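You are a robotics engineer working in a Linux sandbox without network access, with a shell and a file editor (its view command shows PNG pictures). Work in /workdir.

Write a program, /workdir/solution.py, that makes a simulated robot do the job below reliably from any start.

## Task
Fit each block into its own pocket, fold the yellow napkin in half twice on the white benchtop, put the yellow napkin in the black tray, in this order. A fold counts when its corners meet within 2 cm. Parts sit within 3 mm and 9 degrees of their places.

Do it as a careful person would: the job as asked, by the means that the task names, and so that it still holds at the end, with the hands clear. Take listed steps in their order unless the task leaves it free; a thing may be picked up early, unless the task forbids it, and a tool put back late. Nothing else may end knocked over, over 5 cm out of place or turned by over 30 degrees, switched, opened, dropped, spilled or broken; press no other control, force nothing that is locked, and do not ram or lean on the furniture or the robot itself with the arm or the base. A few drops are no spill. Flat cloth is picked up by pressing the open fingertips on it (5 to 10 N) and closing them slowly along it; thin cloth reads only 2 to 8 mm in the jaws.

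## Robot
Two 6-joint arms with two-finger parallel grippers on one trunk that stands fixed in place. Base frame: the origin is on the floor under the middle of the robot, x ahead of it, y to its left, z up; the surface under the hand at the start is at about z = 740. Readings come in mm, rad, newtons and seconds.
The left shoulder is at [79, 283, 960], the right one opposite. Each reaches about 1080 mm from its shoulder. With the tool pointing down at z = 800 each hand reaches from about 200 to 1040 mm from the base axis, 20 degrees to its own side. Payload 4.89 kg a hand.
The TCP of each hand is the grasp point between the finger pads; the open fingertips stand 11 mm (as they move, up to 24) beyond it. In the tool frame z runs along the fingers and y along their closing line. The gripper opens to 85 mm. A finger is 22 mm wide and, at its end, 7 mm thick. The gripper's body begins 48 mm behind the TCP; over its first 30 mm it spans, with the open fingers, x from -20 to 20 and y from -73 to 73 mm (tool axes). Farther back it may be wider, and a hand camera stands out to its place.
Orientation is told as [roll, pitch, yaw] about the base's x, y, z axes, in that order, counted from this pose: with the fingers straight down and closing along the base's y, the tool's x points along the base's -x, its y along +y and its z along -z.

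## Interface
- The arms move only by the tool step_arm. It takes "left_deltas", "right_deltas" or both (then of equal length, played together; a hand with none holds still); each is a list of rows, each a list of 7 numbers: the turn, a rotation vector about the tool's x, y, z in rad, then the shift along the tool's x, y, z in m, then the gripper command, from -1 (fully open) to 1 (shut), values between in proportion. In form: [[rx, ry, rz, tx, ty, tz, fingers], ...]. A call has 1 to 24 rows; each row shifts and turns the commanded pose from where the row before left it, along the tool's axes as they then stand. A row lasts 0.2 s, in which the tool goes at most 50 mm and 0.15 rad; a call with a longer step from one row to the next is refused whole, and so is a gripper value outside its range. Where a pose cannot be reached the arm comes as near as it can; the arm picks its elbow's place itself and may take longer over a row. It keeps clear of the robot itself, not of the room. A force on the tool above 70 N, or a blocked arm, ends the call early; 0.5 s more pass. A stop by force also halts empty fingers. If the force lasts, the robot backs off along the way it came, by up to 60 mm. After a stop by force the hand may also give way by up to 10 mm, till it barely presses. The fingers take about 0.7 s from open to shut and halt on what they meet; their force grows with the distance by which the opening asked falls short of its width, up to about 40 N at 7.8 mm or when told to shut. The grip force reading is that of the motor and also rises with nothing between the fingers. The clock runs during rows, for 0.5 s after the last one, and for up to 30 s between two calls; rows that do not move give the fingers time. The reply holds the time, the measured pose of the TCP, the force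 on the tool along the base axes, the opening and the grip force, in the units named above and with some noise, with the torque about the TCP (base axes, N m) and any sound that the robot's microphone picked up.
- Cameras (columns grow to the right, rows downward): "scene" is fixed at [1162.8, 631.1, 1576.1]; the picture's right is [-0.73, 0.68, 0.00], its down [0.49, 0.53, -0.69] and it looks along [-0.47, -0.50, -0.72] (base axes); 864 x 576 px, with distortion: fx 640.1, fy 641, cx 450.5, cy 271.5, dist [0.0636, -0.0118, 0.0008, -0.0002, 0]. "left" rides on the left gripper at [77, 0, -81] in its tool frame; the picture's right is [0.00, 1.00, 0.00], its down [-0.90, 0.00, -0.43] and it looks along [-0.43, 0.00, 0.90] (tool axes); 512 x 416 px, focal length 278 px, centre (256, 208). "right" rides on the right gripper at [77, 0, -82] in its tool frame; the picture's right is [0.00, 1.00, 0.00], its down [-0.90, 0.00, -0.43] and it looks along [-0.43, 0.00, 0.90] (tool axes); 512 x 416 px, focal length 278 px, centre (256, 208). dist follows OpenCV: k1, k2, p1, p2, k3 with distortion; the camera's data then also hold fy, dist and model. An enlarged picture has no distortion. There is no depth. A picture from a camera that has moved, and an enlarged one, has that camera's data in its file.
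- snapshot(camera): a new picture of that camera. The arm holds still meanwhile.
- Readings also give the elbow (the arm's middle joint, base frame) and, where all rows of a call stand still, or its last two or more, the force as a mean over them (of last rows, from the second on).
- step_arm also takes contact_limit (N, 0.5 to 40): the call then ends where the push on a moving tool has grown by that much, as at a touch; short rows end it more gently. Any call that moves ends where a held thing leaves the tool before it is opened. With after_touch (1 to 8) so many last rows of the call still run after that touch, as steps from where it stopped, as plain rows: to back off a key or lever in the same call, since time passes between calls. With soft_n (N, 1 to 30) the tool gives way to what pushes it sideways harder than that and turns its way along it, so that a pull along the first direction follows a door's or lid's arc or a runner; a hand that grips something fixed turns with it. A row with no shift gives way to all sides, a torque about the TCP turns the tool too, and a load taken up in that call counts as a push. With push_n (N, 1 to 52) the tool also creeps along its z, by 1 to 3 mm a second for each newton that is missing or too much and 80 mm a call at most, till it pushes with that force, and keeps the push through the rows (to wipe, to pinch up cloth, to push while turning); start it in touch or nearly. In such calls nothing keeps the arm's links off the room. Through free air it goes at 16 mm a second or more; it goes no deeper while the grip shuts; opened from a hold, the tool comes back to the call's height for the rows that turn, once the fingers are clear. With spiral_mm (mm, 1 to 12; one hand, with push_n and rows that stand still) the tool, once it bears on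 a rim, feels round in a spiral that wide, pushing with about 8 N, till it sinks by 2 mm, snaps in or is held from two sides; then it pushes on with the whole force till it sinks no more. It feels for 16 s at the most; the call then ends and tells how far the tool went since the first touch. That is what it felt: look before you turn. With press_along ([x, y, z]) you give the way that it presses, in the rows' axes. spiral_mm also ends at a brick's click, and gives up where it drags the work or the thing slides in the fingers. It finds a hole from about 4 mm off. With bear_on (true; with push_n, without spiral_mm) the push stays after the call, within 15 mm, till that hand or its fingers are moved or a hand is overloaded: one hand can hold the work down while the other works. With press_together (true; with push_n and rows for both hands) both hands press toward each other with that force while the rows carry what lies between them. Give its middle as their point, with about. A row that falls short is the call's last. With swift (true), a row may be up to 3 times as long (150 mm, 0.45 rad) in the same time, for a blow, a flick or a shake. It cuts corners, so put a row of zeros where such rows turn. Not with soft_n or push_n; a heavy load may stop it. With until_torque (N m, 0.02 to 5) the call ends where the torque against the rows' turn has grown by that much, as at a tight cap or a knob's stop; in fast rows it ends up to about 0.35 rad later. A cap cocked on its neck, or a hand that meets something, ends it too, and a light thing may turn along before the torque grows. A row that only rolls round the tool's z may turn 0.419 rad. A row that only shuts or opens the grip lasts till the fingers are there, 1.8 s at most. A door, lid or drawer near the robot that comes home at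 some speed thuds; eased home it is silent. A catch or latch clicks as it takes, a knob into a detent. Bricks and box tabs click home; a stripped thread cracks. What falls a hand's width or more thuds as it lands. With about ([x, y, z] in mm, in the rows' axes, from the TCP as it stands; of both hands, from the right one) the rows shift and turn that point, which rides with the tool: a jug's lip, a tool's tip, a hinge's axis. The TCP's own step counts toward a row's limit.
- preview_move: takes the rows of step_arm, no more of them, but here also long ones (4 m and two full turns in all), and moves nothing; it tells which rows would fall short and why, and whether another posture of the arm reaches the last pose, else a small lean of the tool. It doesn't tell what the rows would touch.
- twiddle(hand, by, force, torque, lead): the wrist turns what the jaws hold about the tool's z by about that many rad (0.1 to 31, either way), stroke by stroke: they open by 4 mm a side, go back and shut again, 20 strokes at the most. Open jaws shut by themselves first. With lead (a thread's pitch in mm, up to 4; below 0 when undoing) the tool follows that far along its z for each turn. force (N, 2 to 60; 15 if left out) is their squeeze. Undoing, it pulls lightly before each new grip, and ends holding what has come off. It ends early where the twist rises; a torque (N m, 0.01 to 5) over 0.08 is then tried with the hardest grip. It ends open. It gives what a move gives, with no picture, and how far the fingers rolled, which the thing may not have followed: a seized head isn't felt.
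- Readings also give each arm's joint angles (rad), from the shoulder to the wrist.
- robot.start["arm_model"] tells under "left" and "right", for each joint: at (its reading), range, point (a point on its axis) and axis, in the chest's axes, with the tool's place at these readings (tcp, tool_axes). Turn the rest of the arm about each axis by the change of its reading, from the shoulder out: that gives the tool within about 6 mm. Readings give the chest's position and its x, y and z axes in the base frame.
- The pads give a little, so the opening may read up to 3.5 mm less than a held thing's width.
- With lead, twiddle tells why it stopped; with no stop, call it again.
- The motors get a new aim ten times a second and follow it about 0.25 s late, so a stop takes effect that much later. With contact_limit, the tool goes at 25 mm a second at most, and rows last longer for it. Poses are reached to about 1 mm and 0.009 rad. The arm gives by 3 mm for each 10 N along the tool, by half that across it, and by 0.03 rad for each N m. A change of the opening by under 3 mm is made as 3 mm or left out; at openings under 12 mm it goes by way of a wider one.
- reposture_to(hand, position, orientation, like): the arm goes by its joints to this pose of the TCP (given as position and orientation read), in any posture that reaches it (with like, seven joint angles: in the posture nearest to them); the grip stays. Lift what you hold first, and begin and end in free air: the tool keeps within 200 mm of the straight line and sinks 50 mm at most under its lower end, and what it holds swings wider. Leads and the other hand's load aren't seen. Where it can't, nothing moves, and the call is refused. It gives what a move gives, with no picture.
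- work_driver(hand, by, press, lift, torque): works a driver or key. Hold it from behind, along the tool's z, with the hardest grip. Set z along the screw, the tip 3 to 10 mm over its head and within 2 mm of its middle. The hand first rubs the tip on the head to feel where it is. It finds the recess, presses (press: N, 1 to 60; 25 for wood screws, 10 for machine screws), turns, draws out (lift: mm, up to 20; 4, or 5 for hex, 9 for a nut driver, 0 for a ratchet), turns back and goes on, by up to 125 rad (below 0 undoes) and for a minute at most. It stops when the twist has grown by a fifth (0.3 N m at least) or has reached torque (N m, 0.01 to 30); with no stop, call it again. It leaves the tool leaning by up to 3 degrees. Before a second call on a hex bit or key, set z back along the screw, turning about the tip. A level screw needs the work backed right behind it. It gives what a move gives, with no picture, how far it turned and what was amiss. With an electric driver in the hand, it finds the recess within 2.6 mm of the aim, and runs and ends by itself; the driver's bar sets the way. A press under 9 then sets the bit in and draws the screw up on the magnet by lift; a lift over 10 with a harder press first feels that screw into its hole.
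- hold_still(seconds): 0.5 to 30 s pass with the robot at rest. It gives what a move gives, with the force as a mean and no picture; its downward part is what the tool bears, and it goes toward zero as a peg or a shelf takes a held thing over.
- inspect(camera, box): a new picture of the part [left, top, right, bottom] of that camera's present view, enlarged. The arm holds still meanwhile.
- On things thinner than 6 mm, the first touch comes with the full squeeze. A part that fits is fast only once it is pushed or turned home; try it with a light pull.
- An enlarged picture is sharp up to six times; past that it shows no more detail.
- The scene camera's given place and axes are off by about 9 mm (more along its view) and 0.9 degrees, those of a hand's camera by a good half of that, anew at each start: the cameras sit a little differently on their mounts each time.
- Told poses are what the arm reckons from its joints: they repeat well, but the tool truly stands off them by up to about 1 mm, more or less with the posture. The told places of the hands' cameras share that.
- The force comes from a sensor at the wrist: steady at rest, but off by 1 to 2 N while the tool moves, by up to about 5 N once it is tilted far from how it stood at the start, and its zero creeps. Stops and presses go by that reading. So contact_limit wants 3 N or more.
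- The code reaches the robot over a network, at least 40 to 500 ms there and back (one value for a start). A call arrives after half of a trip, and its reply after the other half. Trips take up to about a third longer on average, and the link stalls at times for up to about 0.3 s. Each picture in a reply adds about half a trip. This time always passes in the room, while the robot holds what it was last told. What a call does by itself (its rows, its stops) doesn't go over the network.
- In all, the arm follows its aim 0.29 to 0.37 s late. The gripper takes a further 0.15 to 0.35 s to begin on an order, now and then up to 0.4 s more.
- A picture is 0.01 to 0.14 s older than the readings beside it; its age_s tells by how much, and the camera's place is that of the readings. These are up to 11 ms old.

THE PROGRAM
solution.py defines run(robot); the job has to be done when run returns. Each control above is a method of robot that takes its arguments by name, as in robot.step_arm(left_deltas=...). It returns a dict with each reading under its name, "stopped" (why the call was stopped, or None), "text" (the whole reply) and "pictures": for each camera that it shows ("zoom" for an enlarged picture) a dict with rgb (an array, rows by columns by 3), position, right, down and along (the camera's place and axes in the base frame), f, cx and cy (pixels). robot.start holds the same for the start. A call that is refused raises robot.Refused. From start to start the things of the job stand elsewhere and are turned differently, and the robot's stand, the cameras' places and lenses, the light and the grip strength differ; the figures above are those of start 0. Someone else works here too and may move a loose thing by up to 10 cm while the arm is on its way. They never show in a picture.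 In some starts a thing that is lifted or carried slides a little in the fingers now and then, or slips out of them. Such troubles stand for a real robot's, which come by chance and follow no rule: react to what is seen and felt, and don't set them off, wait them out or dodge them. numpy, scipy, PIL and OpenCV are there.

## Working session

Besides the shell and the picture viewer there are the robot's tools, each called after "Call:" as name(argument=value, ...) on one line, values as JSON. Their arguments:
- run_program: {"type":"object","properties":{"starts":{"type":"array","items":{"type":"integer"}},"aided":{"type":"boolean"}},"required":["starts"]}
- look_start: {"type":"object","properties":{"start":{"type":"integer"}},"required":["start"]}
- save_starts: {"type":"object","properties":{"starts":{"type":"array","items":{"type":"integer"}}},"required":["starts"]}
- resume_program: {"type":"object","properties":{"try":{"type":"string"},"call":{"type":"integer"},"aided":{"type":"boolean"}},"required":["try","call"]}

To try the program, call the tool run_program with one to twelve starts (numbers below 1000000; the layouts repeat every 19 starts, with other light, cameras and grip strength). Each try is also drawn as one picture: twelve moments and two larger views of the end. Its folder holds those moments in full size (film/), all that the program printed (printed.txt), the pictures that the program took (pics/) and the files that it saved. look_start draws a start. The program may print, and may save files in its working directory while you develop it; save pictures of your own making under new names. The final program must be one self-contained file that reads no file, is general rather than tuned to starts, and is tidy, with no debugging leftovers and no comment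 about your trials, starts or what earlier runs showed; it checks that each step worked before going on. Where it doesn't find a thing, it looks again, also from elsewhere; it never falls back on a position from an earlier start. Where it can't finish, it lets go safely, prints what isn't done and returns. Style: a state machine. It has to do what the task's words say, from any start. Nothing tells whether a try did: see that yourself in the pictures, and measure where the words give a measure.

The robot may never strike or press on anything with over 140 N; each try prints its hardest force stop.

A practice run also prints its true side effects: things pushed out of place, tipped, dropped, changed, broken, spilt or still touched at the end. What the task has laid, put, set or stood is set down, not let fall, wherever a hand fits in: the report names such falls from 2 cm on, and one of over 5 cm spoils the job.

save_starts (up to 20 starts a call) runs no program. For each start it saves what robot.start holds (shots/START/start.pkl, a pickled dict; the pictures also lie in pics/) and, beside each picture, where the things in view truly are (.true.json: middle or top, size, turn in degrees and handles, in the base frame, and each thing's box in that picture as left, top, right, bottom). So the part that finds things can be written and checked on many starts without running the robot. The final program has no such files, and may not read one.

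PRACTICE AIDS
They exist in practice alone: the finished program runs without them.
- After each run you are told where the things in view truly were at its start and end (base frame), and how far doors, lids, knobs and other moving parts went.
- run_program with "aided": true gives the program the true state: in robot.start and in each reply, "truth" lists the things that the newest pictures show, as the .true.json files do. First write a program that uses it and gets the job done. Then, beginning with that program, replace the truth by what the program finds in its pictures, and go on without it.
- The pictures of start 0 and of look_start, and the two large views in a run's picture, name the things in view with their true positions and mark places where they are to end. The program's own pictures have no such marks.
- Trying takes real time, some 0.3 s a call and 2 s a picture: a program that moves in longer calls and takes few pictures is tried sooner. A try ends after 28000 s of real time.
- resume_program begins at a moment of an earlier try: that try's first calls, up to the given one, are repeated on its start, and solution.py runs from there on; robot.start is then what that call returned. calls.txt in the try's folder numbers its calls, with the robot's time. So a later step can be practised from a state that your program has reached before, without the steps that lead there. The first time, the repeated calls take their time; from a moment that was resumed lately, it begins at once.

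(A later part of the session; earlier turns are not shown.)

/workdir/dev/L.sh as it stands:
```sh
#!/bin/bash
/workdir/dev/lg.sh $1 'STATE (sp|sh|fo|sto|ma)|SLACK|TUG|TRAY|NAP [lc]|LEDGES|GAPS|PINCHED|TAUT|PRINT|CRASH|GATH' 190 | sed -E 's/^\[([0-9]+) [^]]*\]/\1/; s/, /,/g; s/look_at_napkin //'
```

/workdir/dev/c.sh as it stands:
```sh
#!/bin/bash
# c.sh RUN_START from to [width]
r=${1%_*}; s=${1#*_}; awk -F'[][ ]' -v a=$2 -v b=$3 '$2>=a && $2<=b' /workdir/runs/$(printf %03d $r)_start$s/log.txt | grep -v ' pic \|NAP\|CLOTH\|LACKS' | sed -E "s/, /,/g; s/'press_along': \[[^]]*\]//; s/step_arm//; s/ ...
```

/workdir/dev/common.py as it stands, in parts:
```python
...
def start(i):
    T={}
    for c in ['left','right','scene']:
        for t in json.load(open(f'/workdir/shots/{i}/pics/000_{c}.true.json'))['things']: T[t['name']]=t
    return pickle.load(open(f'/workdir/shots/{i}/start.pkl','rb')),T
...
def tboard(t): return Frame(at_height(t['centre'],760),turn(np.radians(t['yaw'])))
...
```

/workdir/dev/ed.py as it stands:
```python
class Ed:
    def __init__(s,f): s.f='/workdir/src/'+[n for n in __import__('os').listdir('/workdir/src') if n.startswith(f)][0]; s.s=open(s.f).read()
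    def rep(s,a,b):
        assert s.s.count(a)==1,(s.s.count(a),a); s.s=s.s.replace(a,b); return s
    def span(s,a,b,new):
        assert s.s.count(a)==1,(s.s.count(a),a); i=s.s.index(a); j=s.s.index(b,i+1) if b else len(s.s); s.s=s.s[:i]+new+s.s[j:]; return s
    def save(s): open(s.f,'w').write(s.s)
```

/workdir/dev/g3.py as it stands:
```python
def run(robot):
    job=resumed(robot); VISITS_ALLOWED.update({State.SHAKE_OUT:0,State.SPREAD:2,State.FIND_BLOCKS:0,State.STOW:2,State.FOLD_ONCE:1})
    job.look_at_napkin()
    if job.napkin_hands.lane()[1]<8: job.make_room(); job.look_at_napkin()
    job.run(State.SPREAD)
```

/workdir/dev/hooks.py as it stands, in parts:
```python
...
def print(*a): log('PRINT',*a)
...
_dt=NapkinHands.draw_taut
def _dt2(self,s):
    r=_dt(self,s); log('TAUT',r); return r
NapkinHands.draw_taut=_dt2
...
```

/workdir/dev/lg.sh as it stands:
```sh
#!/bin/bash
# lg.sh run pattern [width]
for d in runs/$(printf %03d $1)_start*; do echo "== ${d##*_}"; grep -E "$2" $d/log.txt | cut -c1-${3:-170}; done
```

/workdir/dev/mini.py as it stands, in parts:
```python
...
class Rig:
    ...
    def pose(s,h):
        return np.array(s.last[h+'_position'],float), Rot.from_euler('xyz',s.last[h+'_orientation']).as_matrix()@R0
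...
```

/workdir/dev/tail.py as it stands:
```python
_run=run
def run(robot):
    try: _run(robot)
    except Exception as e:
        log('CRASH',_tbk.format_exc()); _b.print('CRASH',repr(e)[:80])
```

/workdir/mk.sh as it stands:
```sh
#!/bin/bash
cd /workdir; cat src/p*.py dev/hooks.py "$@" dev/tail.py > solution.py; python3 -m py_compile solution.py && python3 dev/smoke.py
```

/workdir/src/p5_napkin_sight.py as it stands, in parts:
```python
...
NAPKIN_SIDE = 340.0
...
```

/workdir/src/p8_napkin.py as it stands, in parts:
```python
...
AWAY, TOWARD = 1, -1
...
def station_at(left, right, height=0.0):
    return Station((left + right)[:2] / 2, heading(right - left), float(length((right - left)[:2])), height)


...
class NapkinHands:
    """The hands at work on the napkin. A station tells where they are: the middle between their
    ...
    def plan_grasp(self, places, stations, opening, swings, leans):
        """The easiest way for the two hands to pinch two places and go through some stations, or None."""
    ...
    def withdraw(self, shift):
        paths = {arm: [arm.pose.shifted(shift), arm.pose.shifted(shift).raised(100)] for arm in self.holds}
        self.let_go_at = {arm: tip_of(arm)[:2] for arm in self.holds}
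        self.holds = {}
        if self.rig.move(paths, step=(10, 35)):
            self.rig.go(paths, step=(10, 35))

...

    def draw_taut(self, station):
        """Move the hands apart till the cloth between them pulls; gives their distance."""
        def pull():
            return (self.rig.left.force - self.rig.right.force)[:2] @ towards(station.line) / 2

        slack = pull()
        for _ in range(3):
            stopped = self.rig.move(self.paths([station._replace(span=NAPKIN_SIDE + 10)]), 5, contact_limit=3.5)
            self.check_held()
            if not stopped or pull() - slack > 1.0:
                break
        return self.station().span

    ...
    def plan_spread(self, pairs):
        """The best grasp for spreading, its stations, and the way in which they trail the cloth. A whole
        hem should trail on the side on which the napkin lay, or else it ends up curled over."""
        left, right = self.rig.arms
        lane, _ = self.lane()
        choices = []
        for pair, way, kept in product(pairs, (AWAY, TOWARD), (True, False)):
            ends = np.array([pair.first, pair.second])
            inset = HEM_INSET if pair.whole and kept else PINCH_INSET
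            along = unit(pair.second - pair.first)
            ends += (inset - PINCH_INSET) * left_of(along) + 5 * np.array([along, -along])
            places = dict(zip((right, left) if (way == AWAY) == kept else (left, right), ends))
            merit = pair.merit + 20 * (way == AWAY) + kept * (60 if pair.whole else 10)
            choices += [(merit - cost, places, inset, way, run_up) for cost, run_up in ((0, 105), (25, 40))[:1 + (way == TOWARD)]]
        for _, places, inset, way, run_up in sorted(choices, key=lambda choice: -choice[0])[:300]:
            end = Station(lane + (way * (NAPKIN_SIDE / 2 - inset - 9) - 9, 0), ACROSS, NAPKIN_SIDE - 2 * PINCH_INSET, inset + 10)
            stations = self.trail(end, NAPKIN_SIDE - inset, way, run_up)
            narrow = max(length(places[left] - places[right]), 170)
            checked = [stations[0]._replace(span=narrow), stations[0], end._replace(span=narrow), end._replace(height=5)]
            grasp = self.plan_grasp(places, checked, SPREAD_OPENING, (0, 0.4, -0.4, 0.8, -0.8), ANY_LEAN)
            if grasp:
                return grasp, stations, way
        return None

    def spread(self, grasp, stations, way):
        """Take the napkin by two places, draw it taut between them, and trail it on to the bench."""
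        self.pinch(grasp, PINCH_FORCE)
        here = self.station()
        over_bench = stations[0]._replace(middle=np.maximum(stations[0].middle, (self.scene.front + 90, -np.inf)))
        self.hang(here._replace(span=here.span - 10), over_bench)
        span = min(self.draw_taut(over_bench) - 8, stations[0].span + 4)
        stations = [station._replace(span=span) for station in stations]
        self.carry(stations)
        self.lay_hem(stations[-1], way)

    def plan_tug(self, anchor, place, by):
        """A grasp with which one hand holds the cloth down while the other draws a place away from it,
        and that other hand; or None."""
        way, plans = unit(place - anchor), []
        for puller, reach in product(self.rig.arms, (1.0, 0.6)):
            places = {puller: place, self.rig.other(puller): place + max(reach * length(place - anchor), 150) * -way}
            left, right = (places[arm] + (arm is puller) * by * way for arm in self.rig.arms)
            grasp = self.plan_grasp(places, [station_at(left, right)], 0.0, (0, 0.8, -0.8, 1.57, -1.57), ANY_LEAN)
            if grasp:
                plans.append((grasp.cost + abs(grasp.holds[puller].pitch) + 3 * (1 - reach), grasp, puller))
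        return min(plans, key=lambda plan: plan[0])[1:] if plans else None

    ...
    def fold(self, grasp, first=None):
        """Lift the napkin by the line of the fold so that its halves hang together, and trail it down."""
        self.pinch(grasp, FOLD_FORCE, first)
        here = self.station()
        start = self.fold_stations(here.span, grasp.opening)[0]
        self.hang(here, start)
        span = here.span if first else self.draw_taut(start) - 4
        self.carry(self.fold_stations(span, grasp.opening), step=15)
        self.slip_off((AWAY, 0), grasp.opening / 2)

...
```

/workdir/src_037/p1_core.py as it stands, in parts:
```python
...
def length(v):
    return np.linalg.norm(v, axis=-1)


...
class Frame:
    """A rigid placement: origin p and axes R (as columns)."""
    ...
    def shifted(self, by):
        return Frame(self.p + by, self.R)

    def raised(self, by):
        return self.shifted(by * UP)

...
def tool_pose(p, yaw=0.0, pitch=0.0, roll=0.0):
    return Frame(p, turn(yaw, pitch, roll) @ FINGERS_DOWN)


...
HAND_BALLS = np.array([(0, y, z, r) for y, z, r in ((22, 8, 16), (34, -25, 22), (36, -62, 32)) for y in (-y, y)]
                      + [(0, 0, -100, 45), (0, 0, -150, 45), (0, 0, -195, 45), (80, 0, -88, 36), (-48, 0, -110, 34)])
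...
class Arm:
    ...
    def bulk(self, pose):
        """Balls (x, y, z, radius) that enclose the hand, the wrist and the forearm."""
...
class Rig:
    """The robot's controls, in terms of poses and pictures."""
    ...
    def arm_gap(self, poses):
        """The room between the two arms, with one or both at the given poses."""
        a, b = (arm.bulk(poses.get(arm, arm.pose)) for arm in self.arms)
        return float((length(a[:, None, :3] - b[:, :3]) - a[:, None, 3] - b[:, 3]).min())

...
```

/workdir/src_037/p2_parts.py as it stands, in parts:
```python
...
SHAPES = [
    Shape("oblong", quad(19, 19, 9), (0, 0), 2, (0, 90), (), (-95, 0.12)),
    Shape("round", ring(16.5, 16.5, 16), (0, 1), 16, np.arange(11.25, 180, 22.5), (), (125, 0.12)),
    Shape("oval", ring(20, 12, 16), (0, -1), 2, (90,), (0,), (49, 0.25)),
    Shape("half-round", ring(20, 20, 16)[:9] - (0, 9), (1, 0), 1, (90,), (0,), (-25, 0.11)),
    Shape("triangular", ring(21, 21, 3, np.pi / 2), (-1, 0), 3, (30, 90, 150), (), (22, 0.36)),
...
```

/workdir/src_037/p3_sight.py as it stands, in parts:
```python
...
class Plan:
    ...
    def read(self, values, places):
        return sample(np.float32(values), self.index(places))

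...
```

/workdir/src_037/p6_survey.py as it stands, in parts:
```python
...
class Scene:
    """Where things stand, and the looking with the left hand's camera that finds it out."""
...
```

```bash
cd /workdir; sed -n 130,490p src/p1_core.py
```

```text
    return cv2.convexHull(np.float32(points))[:, 0].astype(float)


# ---------------------------------------------------------------- cameras

class Picture:
    """An image with its camera; `fix` corrects the told camera place, in the camera's own axes."""

    def __init__(self, data, fix=None):
        self.rgb = np.asarray(data["rgb"])
        axes = np.column_stack([data["right"], data["down"], data["along"]])
        u, _, vt = np.linalg.svd(axes)
        self.told = Frame(data["position"], u @ vt)
        self.camera = self.told if fix is None else self.told @ fix
        self.f = np.array([data["f"], data.get("fy", data["f"])], float)
        self.centre = np.array([data["cx"], data["cy"]], float) - 0.5
        self.size = np.array(self.rgb.shape[1::-1])
        if np.any(data.get("dist", 0)):
            matrix = np.array([[self.f[0], 0, self.centre[0]], [0, self.f[1], self.centre[1]], [0, 0, 1]])
            self.rgb = cv2.undistort(self.rgb, matrix, np.asarray(data["dist"], float))
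        self.hand = np.zeros(self.rgb.shape[:2], bool)
        self.tool = None

    def pixels(self, points, camera=None):
        q = (camera or self.camera).local(points)
        return self.centre + self.f * q[..., :2] / np.maximum(q[..., 2:], 1.0)

    def rays(self, pixels):
        q = (np.asarray(pixels, float) - self.centre) / self.f
        return unit(at_height(q, 1.0) @ self.camera.R.T)

    def on_level(self, pixels, z):
        d = self.rays(pixels)
        return self.camera.p + d * (z - self.camera.p[2]) / np.minimum(d[..., 2:], -1e-3)

    def scale_at(self, point):
        """Pixels to the mm at a point."""
        return self.f[0] / max(self.camera.local(point)[2], 1.0)

    def shows(self, pixels, margin=2):
        inside = ((pixels >= margin) & (pixels <= self.size - 1 - margin)).all(-1)
        ij = np.clip(np.round(pixels), 0, self.size - 1).astype(int)
        return inside & ~self.hand[ij[..., 1], ij[..., 0]]

    def outline_mask(self, points):
        mask = np.zeros(self.rgb.shape[:2], np.uint8)
        hull = hull_of(np.clip(self.pixels(points), -4000, 4000))
        cv2.fillConvexPoly(mask, np.int32(np.round(hull * 8)), 1, shift=3)
        return mask > 0


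def sample(image, pixels):
    """Bilinear samples of an image at an array of (column, row) places."""
    pixels = np.float32(pixels)
    flat = pixels.reshape(-1, 2)
    grid = np.resize(flat, (len(flat) // 1000 + 1, 1000, 2))
    values = cv2.remap(image, grid, None, cv2.INTER_LINEAR, borderMode=cv2.BORDER_REPLICATE)
    return values.reshape((-1,) + image.shape[2:])[:len(flat)].reshape(pixels.shape[:-1] + image.shape[2:])


# ---------------------------------------------------------------- the robot

FULL_OPENING = 85.0
ROW_TURN = 0.14
ROW_SHIFT = 46.0
TRAVEL_Z = BENCH_Z + 125
HAND_BALLS = np.array([(0, y, z, r) for y, z, r in ((22, 8, 16), (34, -25, 22), (36, -62, 32)) for y in (-y, y)]
                      + [(0, 0, -100, 45), (0, 0, -150, 45), (0, 0, -195, 45), (80, 0, -88, 36), (-48, 0, -110, 34)])

Posture = namedtuple("Posture", "azimuth stretch twist across wrist")


def tip_reach(opening):
    """How far the fingertips stand beyond the TCP."""
    return 24.0 - 13.0 * (opening / FULL_OPENING) ** 2


def box_corners(x, y, z):
    return np.array([(a, b, c) for a in x for b in y for c in z], float)


def hand_boxes(opening):
    """Finger pads, finger links, body and camera as (x, y, z) ranges in the tool frame."""
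    tip, pad = tip_reach(opening), opening / 2
    boxes = [((-38, 38), (-45, 45), (-150, -60)), ((-20, 20), (-66, 66), (-80, -42)),
             ((55, 105), (-24, 24), (-110, -62)), ((-70, -35), (-30, 30), (-140, -80))]
    for s in (-1, 1):
        boxes.append(((-11, 11), (s * pad, s * (pad + 8)), (tip - 38, tip)))
        boxes.append(((-14, 14), (s * pad, s * (pad + 28)), (-45, tip - 36)))
    return boxes


class Arm:
    """One arm: its reach, its readings and its camera's mount."""

    def __init__(self, name, start):
        model = start["arm_model"][name]
        points = np.array(model["point"], float)
        axes = np.array(model["axis"], float)
        tcp = np.array(model["tcp"], float)
        across = unit(axes[1])

        def in_plane(v):
            return float(length(v - (v @ across) * across))

        self.name = name
        self.side = 1 if name == "left" else -1
        self.base = np.array(start["chest position"], float) + at_height(points[0], points[1][2])
        self.upper, self.fore = in_plane(points[3] - points[1]), in_plane(points[4] - points[3])
        self.span = self.upper + self.fore
        self.offset = abs(float((tcp - points[0]) @ across))
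        self.wrist = abs(float((points[6] - points[5]) @ axes[5]))
        self.hand_length = abs(float((tcp - points[5]) @ axes[6]))
        self.twist_limit = float(model["range"][6][1])
        self.read(start)
        self.order = self.opening
        self.mount = self.pose.inverse() @ Picture(start["pictures"][name]).told
        self.fix = Frame([0, 0, 0])

    def read(self, reply):
        roll, pitch, yaw = reply[self.name + "_orientation"]
        self.pose = tool_pose(reply[self.name + "_position"], yaw, pitch, roll)
        self.opening = float(reply[self.name + "_gripper_width"])
        self.force = np.array(reply.get(self.name + "_mean force", reply[self.name + "_force"]), float)
        self.torque = np.array(reply[self.name + "_ft_torque"], float) @ self.pose.R

    def posture(self, pose):
        """The arm plane's azimuth, the stretch from shoulder to wrist, the last joint's angle, the
        fingers' part across the arm plane and the place of the middle wrist joint."""
        z = pose.R[:, 2]
        w = pose.p - self.hand_length * z - self.base
        azimuth = heading(w) + self.side * np.arcsin(min(1.0, self.offset / max(np.hypot(w[0], w[1]), 1.0)))
        c, s = np.cos(azimuth), np.sin(azimuth)
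        u = unit([-z[2] * c, -z[2] * s, z[0] * c + z[1] * s])
        w = w - self.wrist * u
        twist = -wrap(np.pi - np.arctan2(u @ pose.R[:, 1], u @ pose.R[:, 0]))
        return Posture(azimuth, np.hypot(w[0] * c + w[1] * s, w[2]), twist, z[1] * c - z[0] * s, self.base + w)

    def slack(self, pose):
        """How much farther the arm could stretch; below zero where the pose is out of reach."""
        posture = self.posture(pose)
        if abs(posture.twist) > self.twist_limit - 0.04 or abs(posture.across) > 0.9 or posture.stretch < 150:
            return -1000.0
        return self.span - posture.stretch

    def bulk(self, pose):
        """Balls (x, y, z, radius) that enclose the hand, the wrist and the forearm."""
        posture = self.posture(pose)
        out = at_height(towards(posture.azimuth), 0)
        root = posture.wrist + self.side * self.offset * np.cross(UP, out)
        rise = np.arctan2((root - self.base)[2], (root - self.base) @ out)
        rise += np.arccos(np.clip((self.upper ** 2 + posture.stretch ** 2 - self.fore ** 2)
                                  / (2 * self.upper * posture.stretch), -1, 1))
        elbow = self.base + self.upper * (np.cos(rise) * out + np.sin(rise) * UP)
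        joints = [pose.backed(self.hand_length).p, posture.wrist, root, elbow]
        links = np.vstack([np.linspace(a, b, n) for a, b, n in zip(joints, joints[1:], (3, 4, 9))])
        return np.vstack([np.c_[pose.carry(HAND_BALLS[:, :3]), HAND_BALLS[:, 3]], np.c_[links, np.full(16, 56)]])

    def ground_room(self, pose):
        """How far the wrist and the forearm keep above the things on the bench."""
        links = self.bulk(pose)[len(HAND_BALLS):]
        return float((links[:, 2] - links[:, 3]).min() - BENCH_Z - 50)

    def leaning_out(self, pose, pivot):
        """The pose, leant about a point toward the shoulder as little as it takes to reach it."""
        axis = np.cross(at_height(towards(self.posture(pose).azimuth), 0), UP)
        for lean in np.arange(0, 1.3, 0.05):
            leant = Frame(pivot, spin(lean * axis)) @ pose.shifted(-pivot)
            if self.posture(leant).stretch < self.span - 15:
                break
        return leant

    def facing(self, target, distance, yaw=None):
        """A pose from which the camera has a good view of a target."""
        yaw = self.posture(tool_pose(target)).azimuth if yaw is None else yaw
        return self.leaning_out(tool_pose(target, yaw).backed(distance), np.asarray(target, float))

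    def reaches(self, *poses, margin=6.0):
        return all(self.slack(pose) >= margin for pose in poses)

    def angles(self, pose):
        """Yaw, pitch and roll, with the yaw counted so that the wrist never winds past its stop."""
        posture, angles = self.posture(pose), tool_angles(pose)
        angles[0] = posture.azimuth + posture.twist + wrap(angles[0] - posture.azimuth - posture.twist)
        return angles

    def drawn_in(self, pose):
        """The pose, drawn toward the shoulder as far as it takes to reach it."""
        inward = at_height(unit((self.base - pose.p)[:2]), 0)
        for _ in range(60):
            excess = self.posture(pose).stretch - self.span + 5
            if excess <= 0:
                break
            pose = pose.shifted(inward * max(excess, 1.0))
        return pose

    def between(self, a, b, fractions):
        first, last = self.angles(a), self.angles(b)
        return [self.drawn_in(tool_pose(a.p + (b.p - a.p) * t, *(first + (last - first) * t)))
                for t in fractions]

    def rows_needed(self, a, b, step):
        return max(length(b.p - a.p) / step, length(self.angles(b) - self.angles(a)) / ROW_TURN)

    def row(self, a, b):
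        step = a.inverse() @ b
        fingers = np.clip(1 - 2 * self.order / FULL_OPENING, -1, 1)
        return [float(v) for v in (*rotvec_of(step.R), *(step.p / 1000), fingers)]

    def still(self):
        return self.row(self.pose, self.pose)

    def hand_mask(self, picture):
        """Where this hand's own fingers show in its camera's picture."""
        mask = np.zeros(picture.rgb.shape[:2], bool)
        for x, y, z in hand_boxes(self.opening)[4:]:
            grown = [(min(r) - 1.5, max(r) + 1.5) for r in (x, y, z)]
            mask |= picture.outline_mask(picture.tool.carry(box_corners(*grown)))
        for x, y, z in [((-20, 20), (-75, 75), (-70, -36))]:
            mask |= picture.outline_mask(picture.tool.carry(box_corners(x, y, z)))
        return mask


class Rig:
    """The robot's controls, in terms of poses and pictures."""

    def __init__(self, robot):
        self.robot = robot
        self.left, self.right = self.arms = [Arm(name, robot.start) for name in ("left", "right")]
        self.lens = {name: Picture(data) for name, data in robot.start["pictures"].items()}
        self.reply = robot.start

    def other(self, arm):
        return self.right if arm is self.left else self.left

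    def arm_gap(self, poses):
        """The room between the two arms, with one or both at the given poses."""
        a, b = (arm.bulk(poses.get(arm, arm.pose)) for arm in self.arms)
        return float((length(a[:, None, :3] - b[:, :3]) - a[:, None, 3] - b[:, 3]).min())

    def call(self, control, **arguments):
        try:
            reply = getattr(self.robot, control)(**arguments)
        except self.robot.Refused as refusal:
            raise Trouble(f"{control} was refused: {refusal}") from None
        if "left_position" in reply:
            self.reply = reply
            for arm in self.arms:
                arm.read(reply)
        return reply

    def play(self, rows, **options):
        """Play rows for one or both hands; gives the reason of a stop, or None."""
        for first in range(0, len(next(iter(rows.values()))), 24):
            part = {arm.name + "_deltas": own[first:first + 24] for arm, own in rows.items()}
            reply = self.call("step_arm", **part, **options)
            if reply["stopped"]:
                return reply["stopped"]
        return None

    def plan_rows(self, paths, step):
        """Rows through each hand's way points; the hands pass their way points together."""
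        here = {arm: arm.pose for arm in paths}
        rows = {arm: [] for arm in paths}
        steps = np.broadcast_to(step, len(next(iter(paths.values()))))
        for goals, step in zip(zip(*paths.values()), steps):
            legs = dict(zip(paths, goals))
            count = max(1, int(np.ceil(max(a.rows_needed(here[a], g, step) for a, g in legs.items()))))
            for _ in range(30):
                fractions = np.arange(1, count + 1) / count
                poses = {a: [here[a]] + a.between(here[a], g, fractions) for a, g in legs.items()}
                new = {a: [a.row(p, q) for p, q in zip(own, own[1:])] for a, own in poses.items()}
                every = np.vstack(list(new.values()))
                if length(every[:, :3]).max() < 0.149 and length(every[:, 3:6]).max() < 0.0495:
                    break
                count += 1 + count // 5
            for arm in paths:
                rows[arm] += new[arm]
                here[arm] = poses[arm][-1]
        return rows

    def move(self, paths, step=ROW_SHIFT, rest=0, **options):
        """Move through way points at `step` mm a row; gives the reason of a stop, or None."""
        rows = self.plan_rows(paths, step)
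        return self.play({arm: own + [arm.still()] * rest for arm, own in rows.items()}, **options)

    def go(self, paths, step=ROW_SHIFT, rest=0):
        """A move through free air that has to arrive."""
        stop = self.move(paths, step, rest)
        for arm, path in paths.items():
            miss = length(arm.pose.p - arm.drawn_in(path[-1]).p)
            if stop or miss > 20:
                raise Trouble(f"the {arm.name} hand ended {miss:.0f} mm short ({stop or 'out of reach'})")

    def crossing(self, arm, goal, height):
        """Way points that rise to a safe height, cross over and come down on the goal."""
        return [arm.pose.raised(max(0.0, height - arm.pose.p[2])),
                goal.raised(max(0.0, height - goal.p[2])), goal]

    def park(self, arm):
        self.travel(arm, tool_pose((380, arm.side * 540, 1050)))

    def clear_way(self, paths):
        """Whether the arms keep apart along these way points."""
        here = {arm: arm.pose for arm in paths}
        for goals in zip(*paths.values()):
            legs = {arm: arm.between(here[arm], goal, (0.25, 0.5, 0.75, 1)) for arm, goal in zip(paths, goals)}
            if any(self.arm_gap(dict(zip(legs, poses))) < 5 for poses in zip(*legs.values())):
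                return False
            here = dict(zip(paths, goals))
        return True

    def travel(self, arm, goal, height=TRAVEL_Z):
        """Take one hand to a pose over everything on the bench; the other one makes way if it has to."""
        path = self.crossing(arm, goal, height)
        if not self.clear_way({arm: path}):
            other = self.other(arm)
            aside = other.pose.shifted((0, other.side * 150, 0))
            self.go({other: self.crossing(other, aside, height)[:2] + [tool_pose((380, other.side * 540, 1050))]})
        self.go({arm: path}, rest=1)

    def travel_both(self, goals, height=TRAVEL_Z):
        paths = {arm: self.crossing(arm, goal, height) for arm, goal in goals.items()}
        if not self.clear_way(paths):
            paths = {arm: self.crossing(arm, goal.shifted((0, arm.side * 120, 0)), height)[:2] + paths[arm][1:]
                     for arm, goal in goals.items()}
        self.go(paths)

    def set_fingers(self, openings, rest=1):
        for arm, opening in openings.items():
            arm.order = opening
        self.play({arm: [arm.still()] * (1 + rest) for arm in openings})

    def view(self, arm, points=None):
        """A picture from a hand's camera, enlarged on some points if they are given."""
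        if points is None:
            data = self.call("snapshot", camera=arm.name)["pictures"][arm.name]
        else:
            box = self.box_round(self.lens[arm.name], arm.pose @ arm.mount @ arm.fix, points)
            data = self.call("inspect", camera=arm.name, box=box)["pictures"]["zoom"]
        picture = Picture(data, arm.fix)
        picture.tool = picture.told @ arm.mount.inverse()
        picture.hand = arm.hand_mask(picture)
        return picture

    def overview(self, points=None):
        """A picture from the fixed camera, enlarged on some points if they are given."""
        if points is None:
            return Picture(self.call("snapshot", camera="scene")["pictures"]["scene"])
        box = self.box_round(self.lens["scene"], self.lens["scene"].camera, points)
        return Picture(self.call("inspect", camera="scene", box=box)["pictures"]["zoom"])

    @staticmethod
    def box_round(lens, camera, points):
        pixels = np.clip(lens.pixels(points, camera), 0, lens.size)
        low, high = pixels.min(0), pixels.max(0)
        half = lens.size * np.clip(((high - low) / lens.size).max(), 1 / 6, 1) / 2
        middle = np.clip((low + high) / 2, half, lens.size - half)
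        return [int(round(v)) for v in (*(middle - half), *(middle + half))]
```

```bash
cd /workdir
cat dev/q3.py | head -40; python3 - <<'E'
exec(open('dev/common.py').read())
import inspect
E
cat dev/common.py
```

```text
exec(open('dev/common.py').read())
# feasibility of tugs / fold 2 / stow over layouts
for i in range(19):
    st,T=start(i)
    class R: start=st
    rig=Rig(R); S=Scene(rig); S.board=tboard(T['block board']); t=T.get('black tray') or T['kit tray']; c=(t.get('centre') or t.get('top'))
    S.tray=Frame(at_height(c,740)); S.front=c[0]-195; S.seated=set(SHAPES); H=NapkinHands(rig,S)
    if H.lane()[1]<8: S.tray=S.tray.shifted((0,-min(42.0, 2 * (16 - H.lane()[1])),0))
    m=H.lane()[0]; out=[]; t0=time.time()
    for way in (1,-1):
        for sy in (1,-1):
            p=H.plan_tug(m+(-way*153,sy*148),m+(way*85,sy*148),75); out.append('-' if not p else '%s%.1f/%.0f'%(p[1].name[0],p[0].holds[p[1]].pitch,length(np.subtract(*p[0].places.values()))))
        p=H.plan_tug(m+(way*148,153),m+(way*148,-153),15); out.append('-' if not p else 'h%.1f'%p[0].cost)
        p=H.plan_tug(m+(way*143,143),m+(-way*143,-143),15); out.append('-' if not p else 'd%.1f'%p[0].cost)
    x=S.front+30; g=H.plan_fold(np.array([x+17,m[1]]),np.array([x+153,m[1]]),74)
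    print(i,S.front,m[1],*out,'fold2',g and round(g.cost,1),'%.0fs'%(time.time()-t0))
import json,pickle,glob,sys,os,time
for _f in sorted(glob.glob('/workdir/src/p*.py')): exec(compile(open(_f).read(),_f,'exec'))
def start(i):
    T={}
    for c in ['left','right','scene']:
        for t in json.load(open(f'/workdir/shots/{i}/pics/000_{c}.true.json'))['things']: T[t['name']]=t
    return pickle.load(open(f'/workdir/shots/{i}/start.pkl','rb')),T
def tblock(sh,t):
    R=turn(np.radians(t['yaw'])); c=(sh.section.max(0)+sh.section.min(0))/2
    return Frame(np.array(t['centre'])-R@at_height(c,0),R)
def tboard(t): return Frame(at_height(t['centre'],760),turn(np.radians(t['yaw'])))
_S0=start(0)[0]
def kpic(f,fix=None):
    k=pickle.load(open(f,'rb')); d=k['data']; d['rgb']=cv2.imdecode(d['rgb'],1); k['T']={t['name']:t for t in k['truth'] or []}
    if k['camera']=='scene': return Picture(d),k
    arm=Arm(k['camera'],_S0); arm.read(k['reply']); arm.mount=Frame(*k['mount'][arm.name]); arm.fix=fix or Frame(*k['fix'][arm.name])
    p=Picture(d,arm.fix); p.tool=p.told@arm.mount.inverse(); p.hand=arm.hand_mask(p); k['arm']=arm
    return p,k
def sheet(ims,cols,out='/workdir/v/a.png',w=512):
    h=int(w*ims[0].shape[0]/ims[0].shape[1])
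    ims=[cv2.resize(np.ascontiguousarray(i[...,::-1]),(w,h),interpolation=cv2.INTER_AREA) for i in ims]
    while len(ims)%cols: ims.append(ims[0]*0)
    cv2.imwrite(out,np.vstack([np.hstack(ims[i:i+cols]) for i in range(0,len(ims),cols)]))
def text(im,s,y=16): cv2.putText(im,s,(4,y),0,.5,(0,255,0),1); return im
```

```bash
cd /workdir; python3 - <<'E'
exec(open('dev/ed.py').read()); e=Ed('p8')
e.rep('''    def draw_taut(self, station):
        """Move the hands apart till the cloth between them pulls; gives their distance."""''','''    def draw_taut(self, station, most):
        """Move the hands apart, to some distance at the most, till the cloth between them pulls; gives their distance."""''')
e.rep('station._replace(span=NAPKIN_SIDE + 10)','station._replace(span=most)')
e.rep('''            choices += [(merit - cost, places, inset, way, run_up) for cost, run_up in ((0, 105), (25, 40))[:1 + (way == TOWARD)]]
        for _, places, inset, way, run_up in sorted''','''            choices += [(merit - cost, places, inset, way, run_up, pair.whole) for cost, run_up in ((0, 105), (25, 40))[:1 + (way == TOWARD)]]
        for _, places, inset, way, run_up, whole in sorted''')
e.rep('return grasp, stations, way\n','return grasp, stations, way, NAPKIN_SIDE + (-32 if whole else 10)\n')
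e.rep('''"""The best grasp for spreading, its stations, and the way in which they trail the cloth. A whole
        hem should''','''"""The best grasp for spreading, its stations, the way in which they trail the cloth, and the most
        cloth that can be between the hands. A whole hem should''')
e.rep('def spread(self, grasp, stations, way):','def spread(self, grasp, stations, way, most):')
e.rep('self.draw_taut(over_bench) - 8','self.draw_taut(over_bench, most) - 8')
e.rep('self.draw_taut(start) - 4','self.draw_taut(start, NAPKIN_SIDE - 22) - 4')
e.rep('''            grasp = self.plan_grasp(places, [station_at(left, right)], 0.0,''','''            grasp = self.plan_grasp(places, [station_at(left, right, 99), station_at(left, right)], 0.0,''')
e.rep('''arm.pose.shifted(shift).raised(100)] for arm in self.holds}''','''arm.pose.shifted(shift).raised(100 - shift[2])] for arm in self.holds}''')
e.save()
E
sed -i 's/def _dt2(self,s):/def _dt2(self,*s):/; s/r=_dt(self,s);/r=_dt(self,*s);/' dev/hooks.py
cat > dev/t1.py <<'E'
exec(open('dev/common.py').read())
st,T=start(15)
class R: start=st
rig=Rig(R)
l=tool_pose((626.8,-361.3,864.4),0.037,-0.515); r=tool_pose((907,-353.9,866.4),0.035,0)
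print(rig.arm_gap({rig.left:l,rig.right:r}), rig.arm_gap({rig.left:l.raised(-100),rig.right:r.raised(-100)}))
S=Scene(rig); S.board=tboard(T['block board']); S.tray=Frame((770,-521,740)); S.front=573; S.seated=set(SHAPES); H=NapkinHands(rig,S)
p=H.plan_tug(np.array([639,-361.]),np.array([912,-351.]),40); print(p[0].places.values(),p[0].holds.values(),p[0].cost)
E
python3 dev/t1.py; python3 dev/q3.py
```

```text
20.342400143906445 58.666311381575156
dict_values([array([ 912., -351.]), array([ 639., -361.])]) dict_values([Hold(yaw=0.0, pitch=-0.52), Hold(yaw=6.283185307179586, pitch=-0.2)]) 1.02
0 575.0 -76.0 l-0.0/238 r0.0/238 h0.4 d0.4 r0.2/238 l-0.0/238 h0.0 d0.0 fold2 0.8 4s
1 425.0 -24.0 l-0.0/238 r-0.0/238 h0.0 d0.0 l-0.0/238 l-0.0/238 h0.0 d0.0 fold2 0.6 5s
2 475.0 -76.0 l-0.0/238 r0.0/238 h0.0 d0.0 l-0.0/238 l-0.0/238 h0.0 d0.0 fold2 0.6 5s
3 475.0 -132.0 l-0.0/238 r0.0/238 h0.0 d0.0 l-0.0/238 l-0.0/238 h0.0 d0.0 fold2 0.6 5s
4 425.0 0.0 l-0.0/238 r-0.0/238 h0.0 d0.0 l-0.0/238 l-0.0/238 h0.0 d0.0 fold2 0.6 5s
5 225.0 0.0 l-0.0/238 l-0.0/238 h0.0 d0.0 l-0.0/238 l-0.0/238 h0.0 d0.0 fold2 0.6 5s
6 525.0 -52.0 l-0.0/238 r0.0/238 h0.0 d0.0 r-0.0/238 l-0.0/238 h0.0 d0.0 fold2 0.6 5s
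7 475.0 -132.0 l-0.0/238 r0.0/238 h0.0 d0.0 l-0.0/238 l-0.0/238 h0.0 d0.0 fold2 0.6 5s
8 275.0 -154.0 l-0.0/238 r0.0/238 h0.0 d0.4 l-0.0/238 l-0.0/238 h0.4 d0.0 fold2 0.6 5s
9 425.0 -30.0 l-0.0/238 r-0.0/238 h0.0 d0.0 l-0.0/238 l-0.0/238 h0.0 d0.0 fold2 0.6 5s
10 425.0 -26.0 l-0.0/238 r-0.0/238 h0.0 d0.0 r-0.0/238 l-0.0/238 h0.0 d0.0 fold2 0.6 5s
11 575.0 -18.0 l-0.0/238 r-0.0/238 h0.0 d0.0 r-0.0/238 l-0.0/238 h0.0 d0.0 fold2 0.6 4s
12 475.0 -66.0 l-0.0/238 r0.0/238 h0.0 d0.0 r-0.0/238 l-0.0/238 h0.0 d0.0 fold2 0.6 4s
13 375.0 -64.0 l-0.0/238 r0.0/238 h0.0 d0.0 l-0.0/238 l-0.0/238 h0.0 d0.0 fold2 0.6 6s
14 575.0 -120.0 l0.2/238 r0.0/238 h0.7 d0.6 r0.2/238 l-0.2/238 h0.0 d0.0 fold2 0.8 4s
15 575.0 -222.0 r-0.0/238 r-0.2/238 h1.1 d1.1 l-0.2/238 l-0.4/238 h0.0 d0.0 fold2 1.7 3s
16 575.0 -76.0 l-0.0/238 r0.0/238 h0.4 d0.4 r0.2/238 l-0.0/238 h0.0 d0.0 fold2 0.6 3s
17 475.0 -134.0 l-0.0/238 r0.0/238 h0.0 d0.0 l-0.0/238 l-0.0/238 h0.0 d0.0 fold2 0.6 5s
18 475.0 -38.0 l-0.0/238 r-0.0/238 h0.0 d0.0 r-0.0/238 l-0.0/238 h0.0 d0.0 fold2 0.6 4s
```

```bash
cd /workdir; cat >> dev/t1.py <<'E'
a,b=rig.left.bulk(l),rig.right.bulk(r); D=length(a[:, None, :3] - b[:, :3]) - a[:, None, 3] - b[:, 3]; i,j=np.unravel_index(D.argmin(),D.shape); print(i,j,len(HAND_BALLS),a[i],b[j])
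E
python3 dev/t1.py | tail -1
python3 - <<'E'
exec(open('dev/ed.py').read()); e=Ed('p1')
e.rep('np.c_[links, np.full(16, 56)]','np.c_[links, np.repeat((56, 74), (8, 8))]')
e.save()
E
python3 dev/t1.py; python3 dev/q3.py | cut -c1-110 | sed -n '1p;9p;15,17p'; grep -n "ground_room\|\.bulk\|arm_gap" src/*.py
```

```text
11 24 11 [ 507.69714743 -365.70881762 1074.99492114   56.        ] [ 510.19383733 -456.24466995 1171.49122603   56.        ]
2.3424001439064455 40.666311381575156
dict_values([array([ 912., -351.]), array([ 639., -361.])]) dict_values([Hold(yaw=-0.8, pitch=-0.38), Hold(yaw=6.283185307179586, pitch=0.0)]) 1.16
11 24 11 [ 507.69714743 -365.70881762 1074.99492114   56.        ] [ 510.19383733 -456.24466995 1171.49122603   74.        ]
0 575.0 -76.0 l-0.0/238 r0.0/238 h0.4 d0.4 r0.2/238 l-0.0/238 h0.0 d0.0 fold2 0.8 4s
8 275.0 -154.0 l-0.0/238 r0.0/238 h0.0 d0.4 l-0.0/238 l-0.0/238 h0.4 d0.0 fold2 0.6 5s
14 575.0 -120.0 l0.2/238 r0.0/238 h0.7 d0.6 r0.2/238 l-0.2/238 h0.0 d0.0 fold2 0.8 4s
15 575.0 -222.0 r-0.0/238 r0.0/238 h1.1 d1.1 l-0.2/238 l-0.4/238 h0.0 d0.0 fold2 1.7 3s
16 575.0 -76.0 l-0.0/238 r0.0/238 h0.4 d0.4 r0.2/238 l-0.0/238 h0.0 d0.0 fold2 0.6 4s
src/p1_core.py:288:    def ground_room(self, pose):
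src/p1_core.py:290:        links = self.bulk(pose)[len(HAND_BALLS):]
src/p1_core.py:365:    def arm_gap(self, poses):
src/p1_core.py:367:        a, b = (arm.bulk(poses.get(arm, arm.pose)) for arm in self.arms)
src/p1_core.py:437:            if any(self.arm_gap(dict(zip(legs, poses))) < 5 for poses in zip(*legs.values())):
src/p4_grips.py:97:            room = min(hand_room(place, width + 7, around_goal), arm.ground_room(place), arm.ground_room(pick))
src/p8_napkin.py:148:            if all(self.rig.arm_gap({left: p, right: q}) > 14 for p, q in zip(a[2], b[2])):
```

```bash
cd /workdir; ./mk.sh dev/resume.py dev/g3.py
```

```text
smoke ok
```

Call:
resume_program(try="009_start15", call=267, aided=true)

```text
start 15: the program ran to its end; ended at 865 s after 164 calls; force stops 0; side effects: none; picture: runs/049_start15/film.png
truly, at the start (base frame, mm): block board middle [955.0, 77.0, 750.0], turned 40.0 degrees; square block middle [925.0, 253.0, 761.0], turned 166.0 degrees; round block middle [708.0, 32.0, 761.0], turned -103.0 degrees; hexagonal block middle [652.0, -49.0, 761.0], turned -45.0 degrees; triangular block middle [817.0, 362.0, 761.0], turned 133.0 degrees; oblong block middle [677.0, 112.0, 761.0], turned -30.0 degrees; half-round block middle [810.0, 13.0, 761.0], turned -86.0 degrees; pentagonal block middle [741.0, 303.0, 761.0], turned 18.0 degrees; oval block middle [792.0, 108.0, 761.0], turned -159.0 degrees; trapezoid block middle [647.0, 395.0, 761.0], turned -75.0 degrees; yellow napkin middle [818.0, -199.0, 760.0], its own corners [[808.0, -108.0, 741.0], [742.0, -179.0, 741.0], [819.0, -292.0, 741.0], [905.0, -139.0, 741.0]], 27% lying open; white benchtop top [925.0, -150.0, 740.0], turned -90.0 degrees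; kit tray top [770.0, -485.0, 744.0], turned -90.0 degrees; black tray middle [770.0, -485.0, 755.0], turned -90.0 degrees
truly, at the end (base frame, mm): block board middle [955.0, 77.0, 750.0], turned 40.0 degrees; square block middle [877.0, 84.0, 768.0], turned 129.0 degrees; round block middle [919.0, 119.0, 768.0], turned -95.0 degrees; hexagonal block middle [962.0, 155.0, 768.0], turned -21.0 degrees; triangular block middle [910.0, 37.0, 768.0], turned 160.0 degrees; oblong block middle [955.0, 77.0, 768.0], turned 39.0 degrees; half-round block middle [997.0, 114.0, 768.0], turned 40.0 degrees; pentagonal block middle [948.0, 0.0, 768.0], turned -33.0 degrees; oval block middle [990.0, 34.0, 768.0], turned -141.0 degrees; trapezoid block middle [1034.0, 69.0, 768.0], turned 40.0 degrees; yellow napkin middle [766.0, -480.0, 750.0], its own corners [[675.0, -420.0, 745.0], [704.0, -392.0, 745.0], [677.0, -426.0, 753.0], [677.0, -416.0, 754.0]], 26% lying open; white benchtop top [925.0, -150.0, 740.0], turned -90.0 degrees; kit tray top [771.0, -485.0, 744.0], turned -90.0 degrees; black tray middle [771.0, -485.0, 755.0], turned -90.0 degrees
```

```bash
cd /workdir; dev/L.sh 49; python3 dev/pv.py 5 300 49_15
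```

```text
== start15
5 NAP [[915,-20,744],[596,-30,759],[598,-357,756],[917,-350,741]] open 0.97 top 759.0
5 STATE make_room 
14 NAP [[915,-20,744],[596,-30,759],[598,-357,756],[917,-350,741]] open 0.97 top 759.0
14 STATE spread 
26 PINCHED [1.9,1.5]
29 TAUT 286.52
39 NAP [[877,-62,742],[606,-59,749],[617,-393,754],[899,-348,752]] open 0.78 top 775.0
39 SLACK [[1,47,19,64],[3,-3]]
39 TUG by 70 r ('l',[619.0,-79.0],[0.0,-0.0]) ('r',[861.0,-79.0],[3.14,-0.0])
53 NAP [[939,-60,749],[609,-58,746],[617,-390,755],[918,-350,741]] open 0.89 top 769.0
53 SLACK [[2,42,3,-2],[43,-43]]
53 TUG by 48 r ('l',[630.0,-372.0],[-0.8,-0.38]) ('r',[894.0,-360.0],[6.28,0.0])
65 NAP [[939,-59,748],[609,-58,746],[623,-386,746],[950,-366,741]] open 0.9 top 770.0
65 SLACK [[5,4,335,0],[4,-4]]
65 TUG by 341 r ('l',[920.0,-78.0],[0.8,-0.38]) ('r',[920.0,-228.0],[3.14,-0.0])
79 NAP [[939,-60,746],[609,-58,746],[622,-387,746],[930,-393,742]] open 0.97 top 751.0
79 SLACK [[17,-2,0,4],[-3,3]]
79 TUG by 24 r ('l',[629.0,-366.0],[-0.8,-0.38]) ('r',[918.0,-366.0],[6.28,0.0])
91 NAP [[943,-60,744],[617,-62,746],[627,-388,751],[952,-391,741]] open 0.97 top 751.0
91 SLACK [[6,0,-2,4],[-1,1]]
91 STATE fold_once 
98 PINCHED [1.9,2.2]
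104 TAUT 307.56
114 NAP check_half [[622,-47,741],[615,-48,748],[618,-378,751],[611,-380,751]] open 0.51 top 751.0
114 LEDGES False [[-1,-2,-2,-2,-2],[172,172,173,172,170]] along [[-1,-3,-2,-1],[4,2,0,-1]]
114 GAPS check_half [9,331,333,330,332,7] MAX 333
115 STATE fold_twice 
124 PINCHED [7.0,1.9]
137 NAP check_quarter [[648,-150,741],[675,-134,741],[656,-147,750],[650,-141,751]] open 0.25 top 766.0
137 GAPS check_quarter [31,12,13,24,27,8] MAX 31
138 STATE stow 
145 NAP check_quarter [[648,-150,741],[675,-134,741],[656,-147,750],[650,-141,751]] open 0.25 top 766.0
145 GAPS check_quarter [31,12,13,24,27,8] MAX 31
146 STATE stow 
150 GATHERED 3.7
159 NAP check_tray [[675,-420,745],[704,-392,745],[677,-426,753],[677,-416,754]] open 0.26 top 770.0
159 TRAY [[-94,91],[-75,-104],[92,-90],[89,91]] [[-94,69,14],[-76,-93,11],[72,-70,4],[71,91,23]]
159 GAPS check_tray [40,10,10,44,37,10] MAX 44
160 PRINT Done.
```

View /workdir/v/a.png

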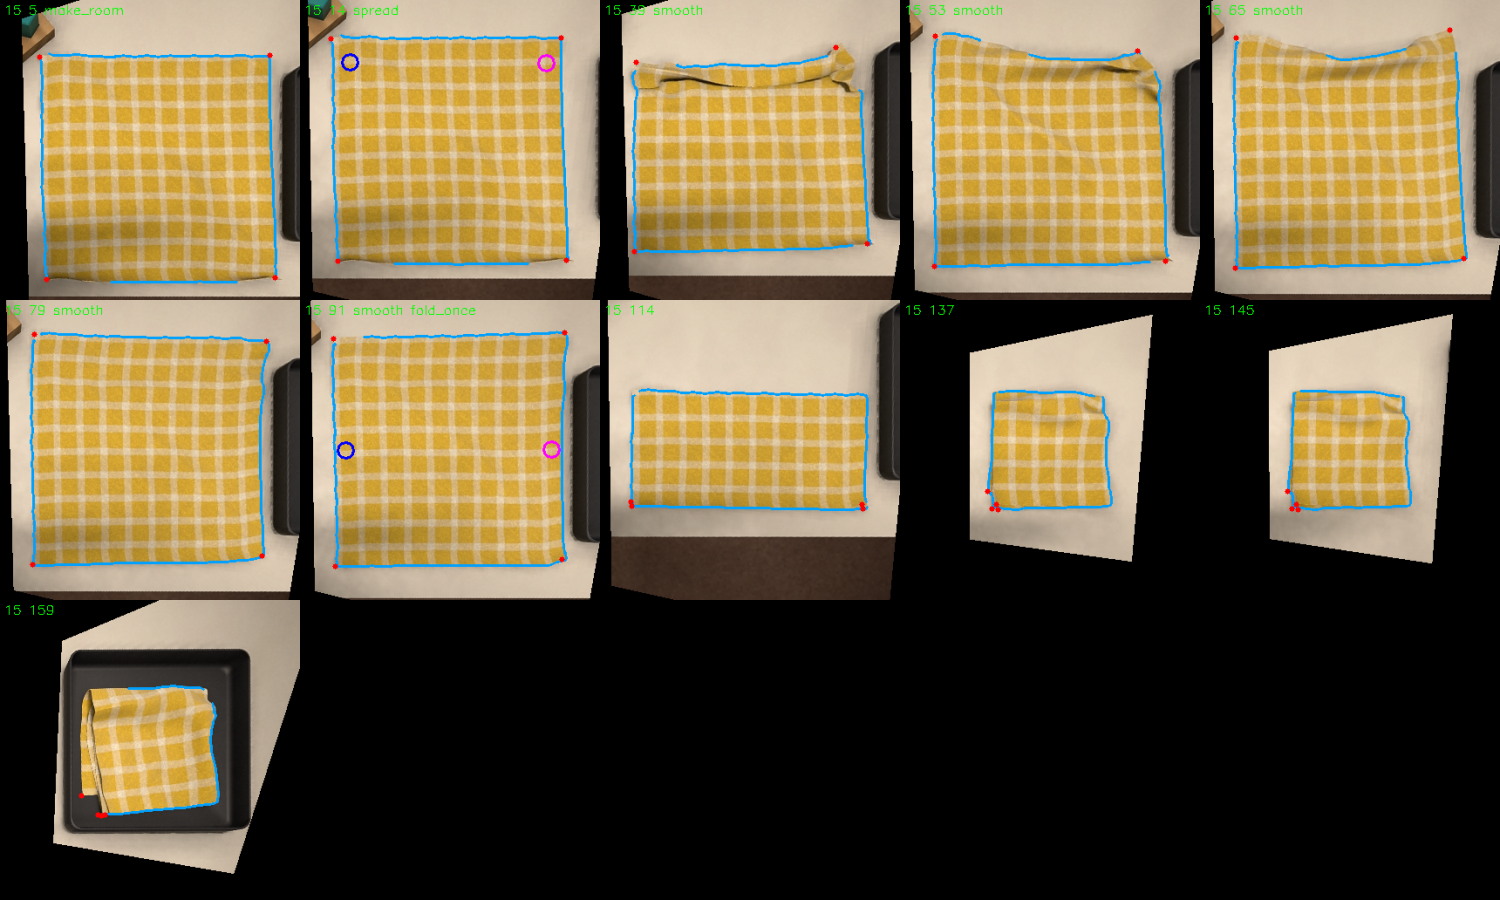

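```bash
cd /workdir; dev/c.sh 49_15 115 137 | cut -c1-260; dev/lg.sh 49 'NAP h_|NAP p_' 200; python3 dev/sh.py 3 480 49_15 p_fold_twice,h_fold_twice,s_check_quarter,p_stow,s_check_tray
```

```text
115 STATE fold_twice 
115 PINCH line 1.57 cost 1.60 ('l',[628.0,-216.0],[0.0,-0.4],'corner at 162') ('r',[761.0,-217.0],[6.28,0.3],'corner at 215')
116 14  l p[622.3,-217.5,827.1] a[-0.003,-0.401,0.0] f[-1.0,1.3,0.3] t0.16 w74.0 r p[766.0,-217.2,827.2] a[-0.002,0.297,-0.002] f[-0.2,-0.3,-0.2] t-0.07 w74.4
117 4  l p[622.5,-216.4,791.7] a[-0.005,-0.401,0.0] f[-0.9,1.6,0.2] t0.21 w74.0 r p[765.0,-216.9,792.1] a[0.0,0.307,0.003] f[-0.1,-0.5,-0.5] t-0.09 w74.4
118 9 {lim4} r p[765.3,-217.0,758.6] a[-0.002,0.295,-0.002] f[-0.2,0.0,1.9] t-0.04 w74.7 stopped in row 9 (right hand): touch
119 3 {push12.0,} r p[765.6,-216.9,758.3] a[-0.002,0.292,-0.003] f[-1.5,-0.5,10.5] t-0.06 w74.7
120 11 {push12.0,} r p[766.2,-217.3,767.8] a[-0.011,0.295,-0.005] f[0.2,-2.7,14.0] t-0.13 w1.9
121 9 {lim4} l p[622.6,-216.7,759.4] a[-0.005,-0.401,-0.002] f[-0.5,1.3,2.1] t0.17 w74.0 stopped in row 9 (left hand): touch
122 3 {push12.0,} l p[622.9,-217.7,758.2] a[-0.002,-0.403,-0.009] f[-1.9,1.0,7.5] t0.41 w75.1
123 3 {push12.0,} l p[623.0,-217.9,758.0] a[-0.004,-0.403,-0.009] f[-3.5,0.9,11.6] t0.32 w75.1
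124 11 {push12.0,} l p[623.6,-217.8,767.8] a[-0.003,-0.408,-0.012] f[-0.8,-0.1,13.2] t0.29 w7.0
124 PINCHED [7.0,1.9]
127 11  l p[624.8,-218.0,942.9] a[0.005,-0.391,0.007] f[-0.8,1.6,0.0] t0.19 w3.3 r p[766.2,-216.9,947.7] a[0.007,0.304,-0.002] f[-0.4,-0.8,-0.7] t-0.13 w1.9
128 12  l p[528.2,-146.0,949.9] a[-1.567,-0.402,0.0] f[-1.0,1.1,0.6] t-0.14 w3.3 r p[528.2,-288.6,948.6] a[-1.569,0.3,-0.002] f[0.0,-0.2,-0.1] t0.03 w1.9
130 24  l p[748.4,-144.9,804.6] a[-1.405,-0.386,-0.436] f[-0.7,-0.7,0.4] t-0.14 w3.3 r p[750.3,-287.7,805.8] a[-1.705,0.274,-0.463] f[-0.7,0.0,0.2] t-0.09 w1.9
131 5  l p[790.1,-143.5,777.9] a[-1.489,-0.477,-0.248] f[-1.3,0.1,1.1] t-0.16 w3.3 r p[795.4,-287.9,777.8] a[-1.705,0.274,-0.461] f[-0.6,0.1,0.5] t-0.08 w1.9
132 2  l p[790.1,-143.5,777.6] a[-1.489,-0.477,-0.248] f[-0.7,0.3,0.8] t-0.13 w22.6 r p[795.4,-287.9,777.6] a[-1.705,0.274,-0.462] f[-0.2,0.1,0.2] t-0.03 w21.8
133 7  l p[807.4,-129.8,877.8] a[-1.489,-0.478,-0.244] f[-0.6,0.3,0.8] t-0.08 w22.6 r p[833.1,-288.0,878.2] a[-1.705,0.274,-0.461] f[-0.5,-0.1,0.1] t-0.02 w21.8
133 STATE check_quarter 
134 16  r p[379.5,-538.6,1050.9] a[-0.003,0.002,-0.002] f[-0.8,-0.5,-0.6] t0.00 w21.8
135 10  l p[657.9,-172.8,1132.1] a[-1.581,-0.113,0.166] f[-1.1,1.4,0.2] t-0.14 w84.7
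137 GAPS check_quarter [31,12,13,24,27,8] MAX 31
== start15
[103 732s/385] NAP h_fold_once [[532, -54, 788], [520, -54, 784], [522, -385, 792], [523, -387, 787]] open 0.09 top 950.0
[129 792s/581] NAP h_fold_twice [[543, -151, 783], [563, -137, 807], [522, -152, 795], [520, -140, 788]] open 0.08 top 954.0
```

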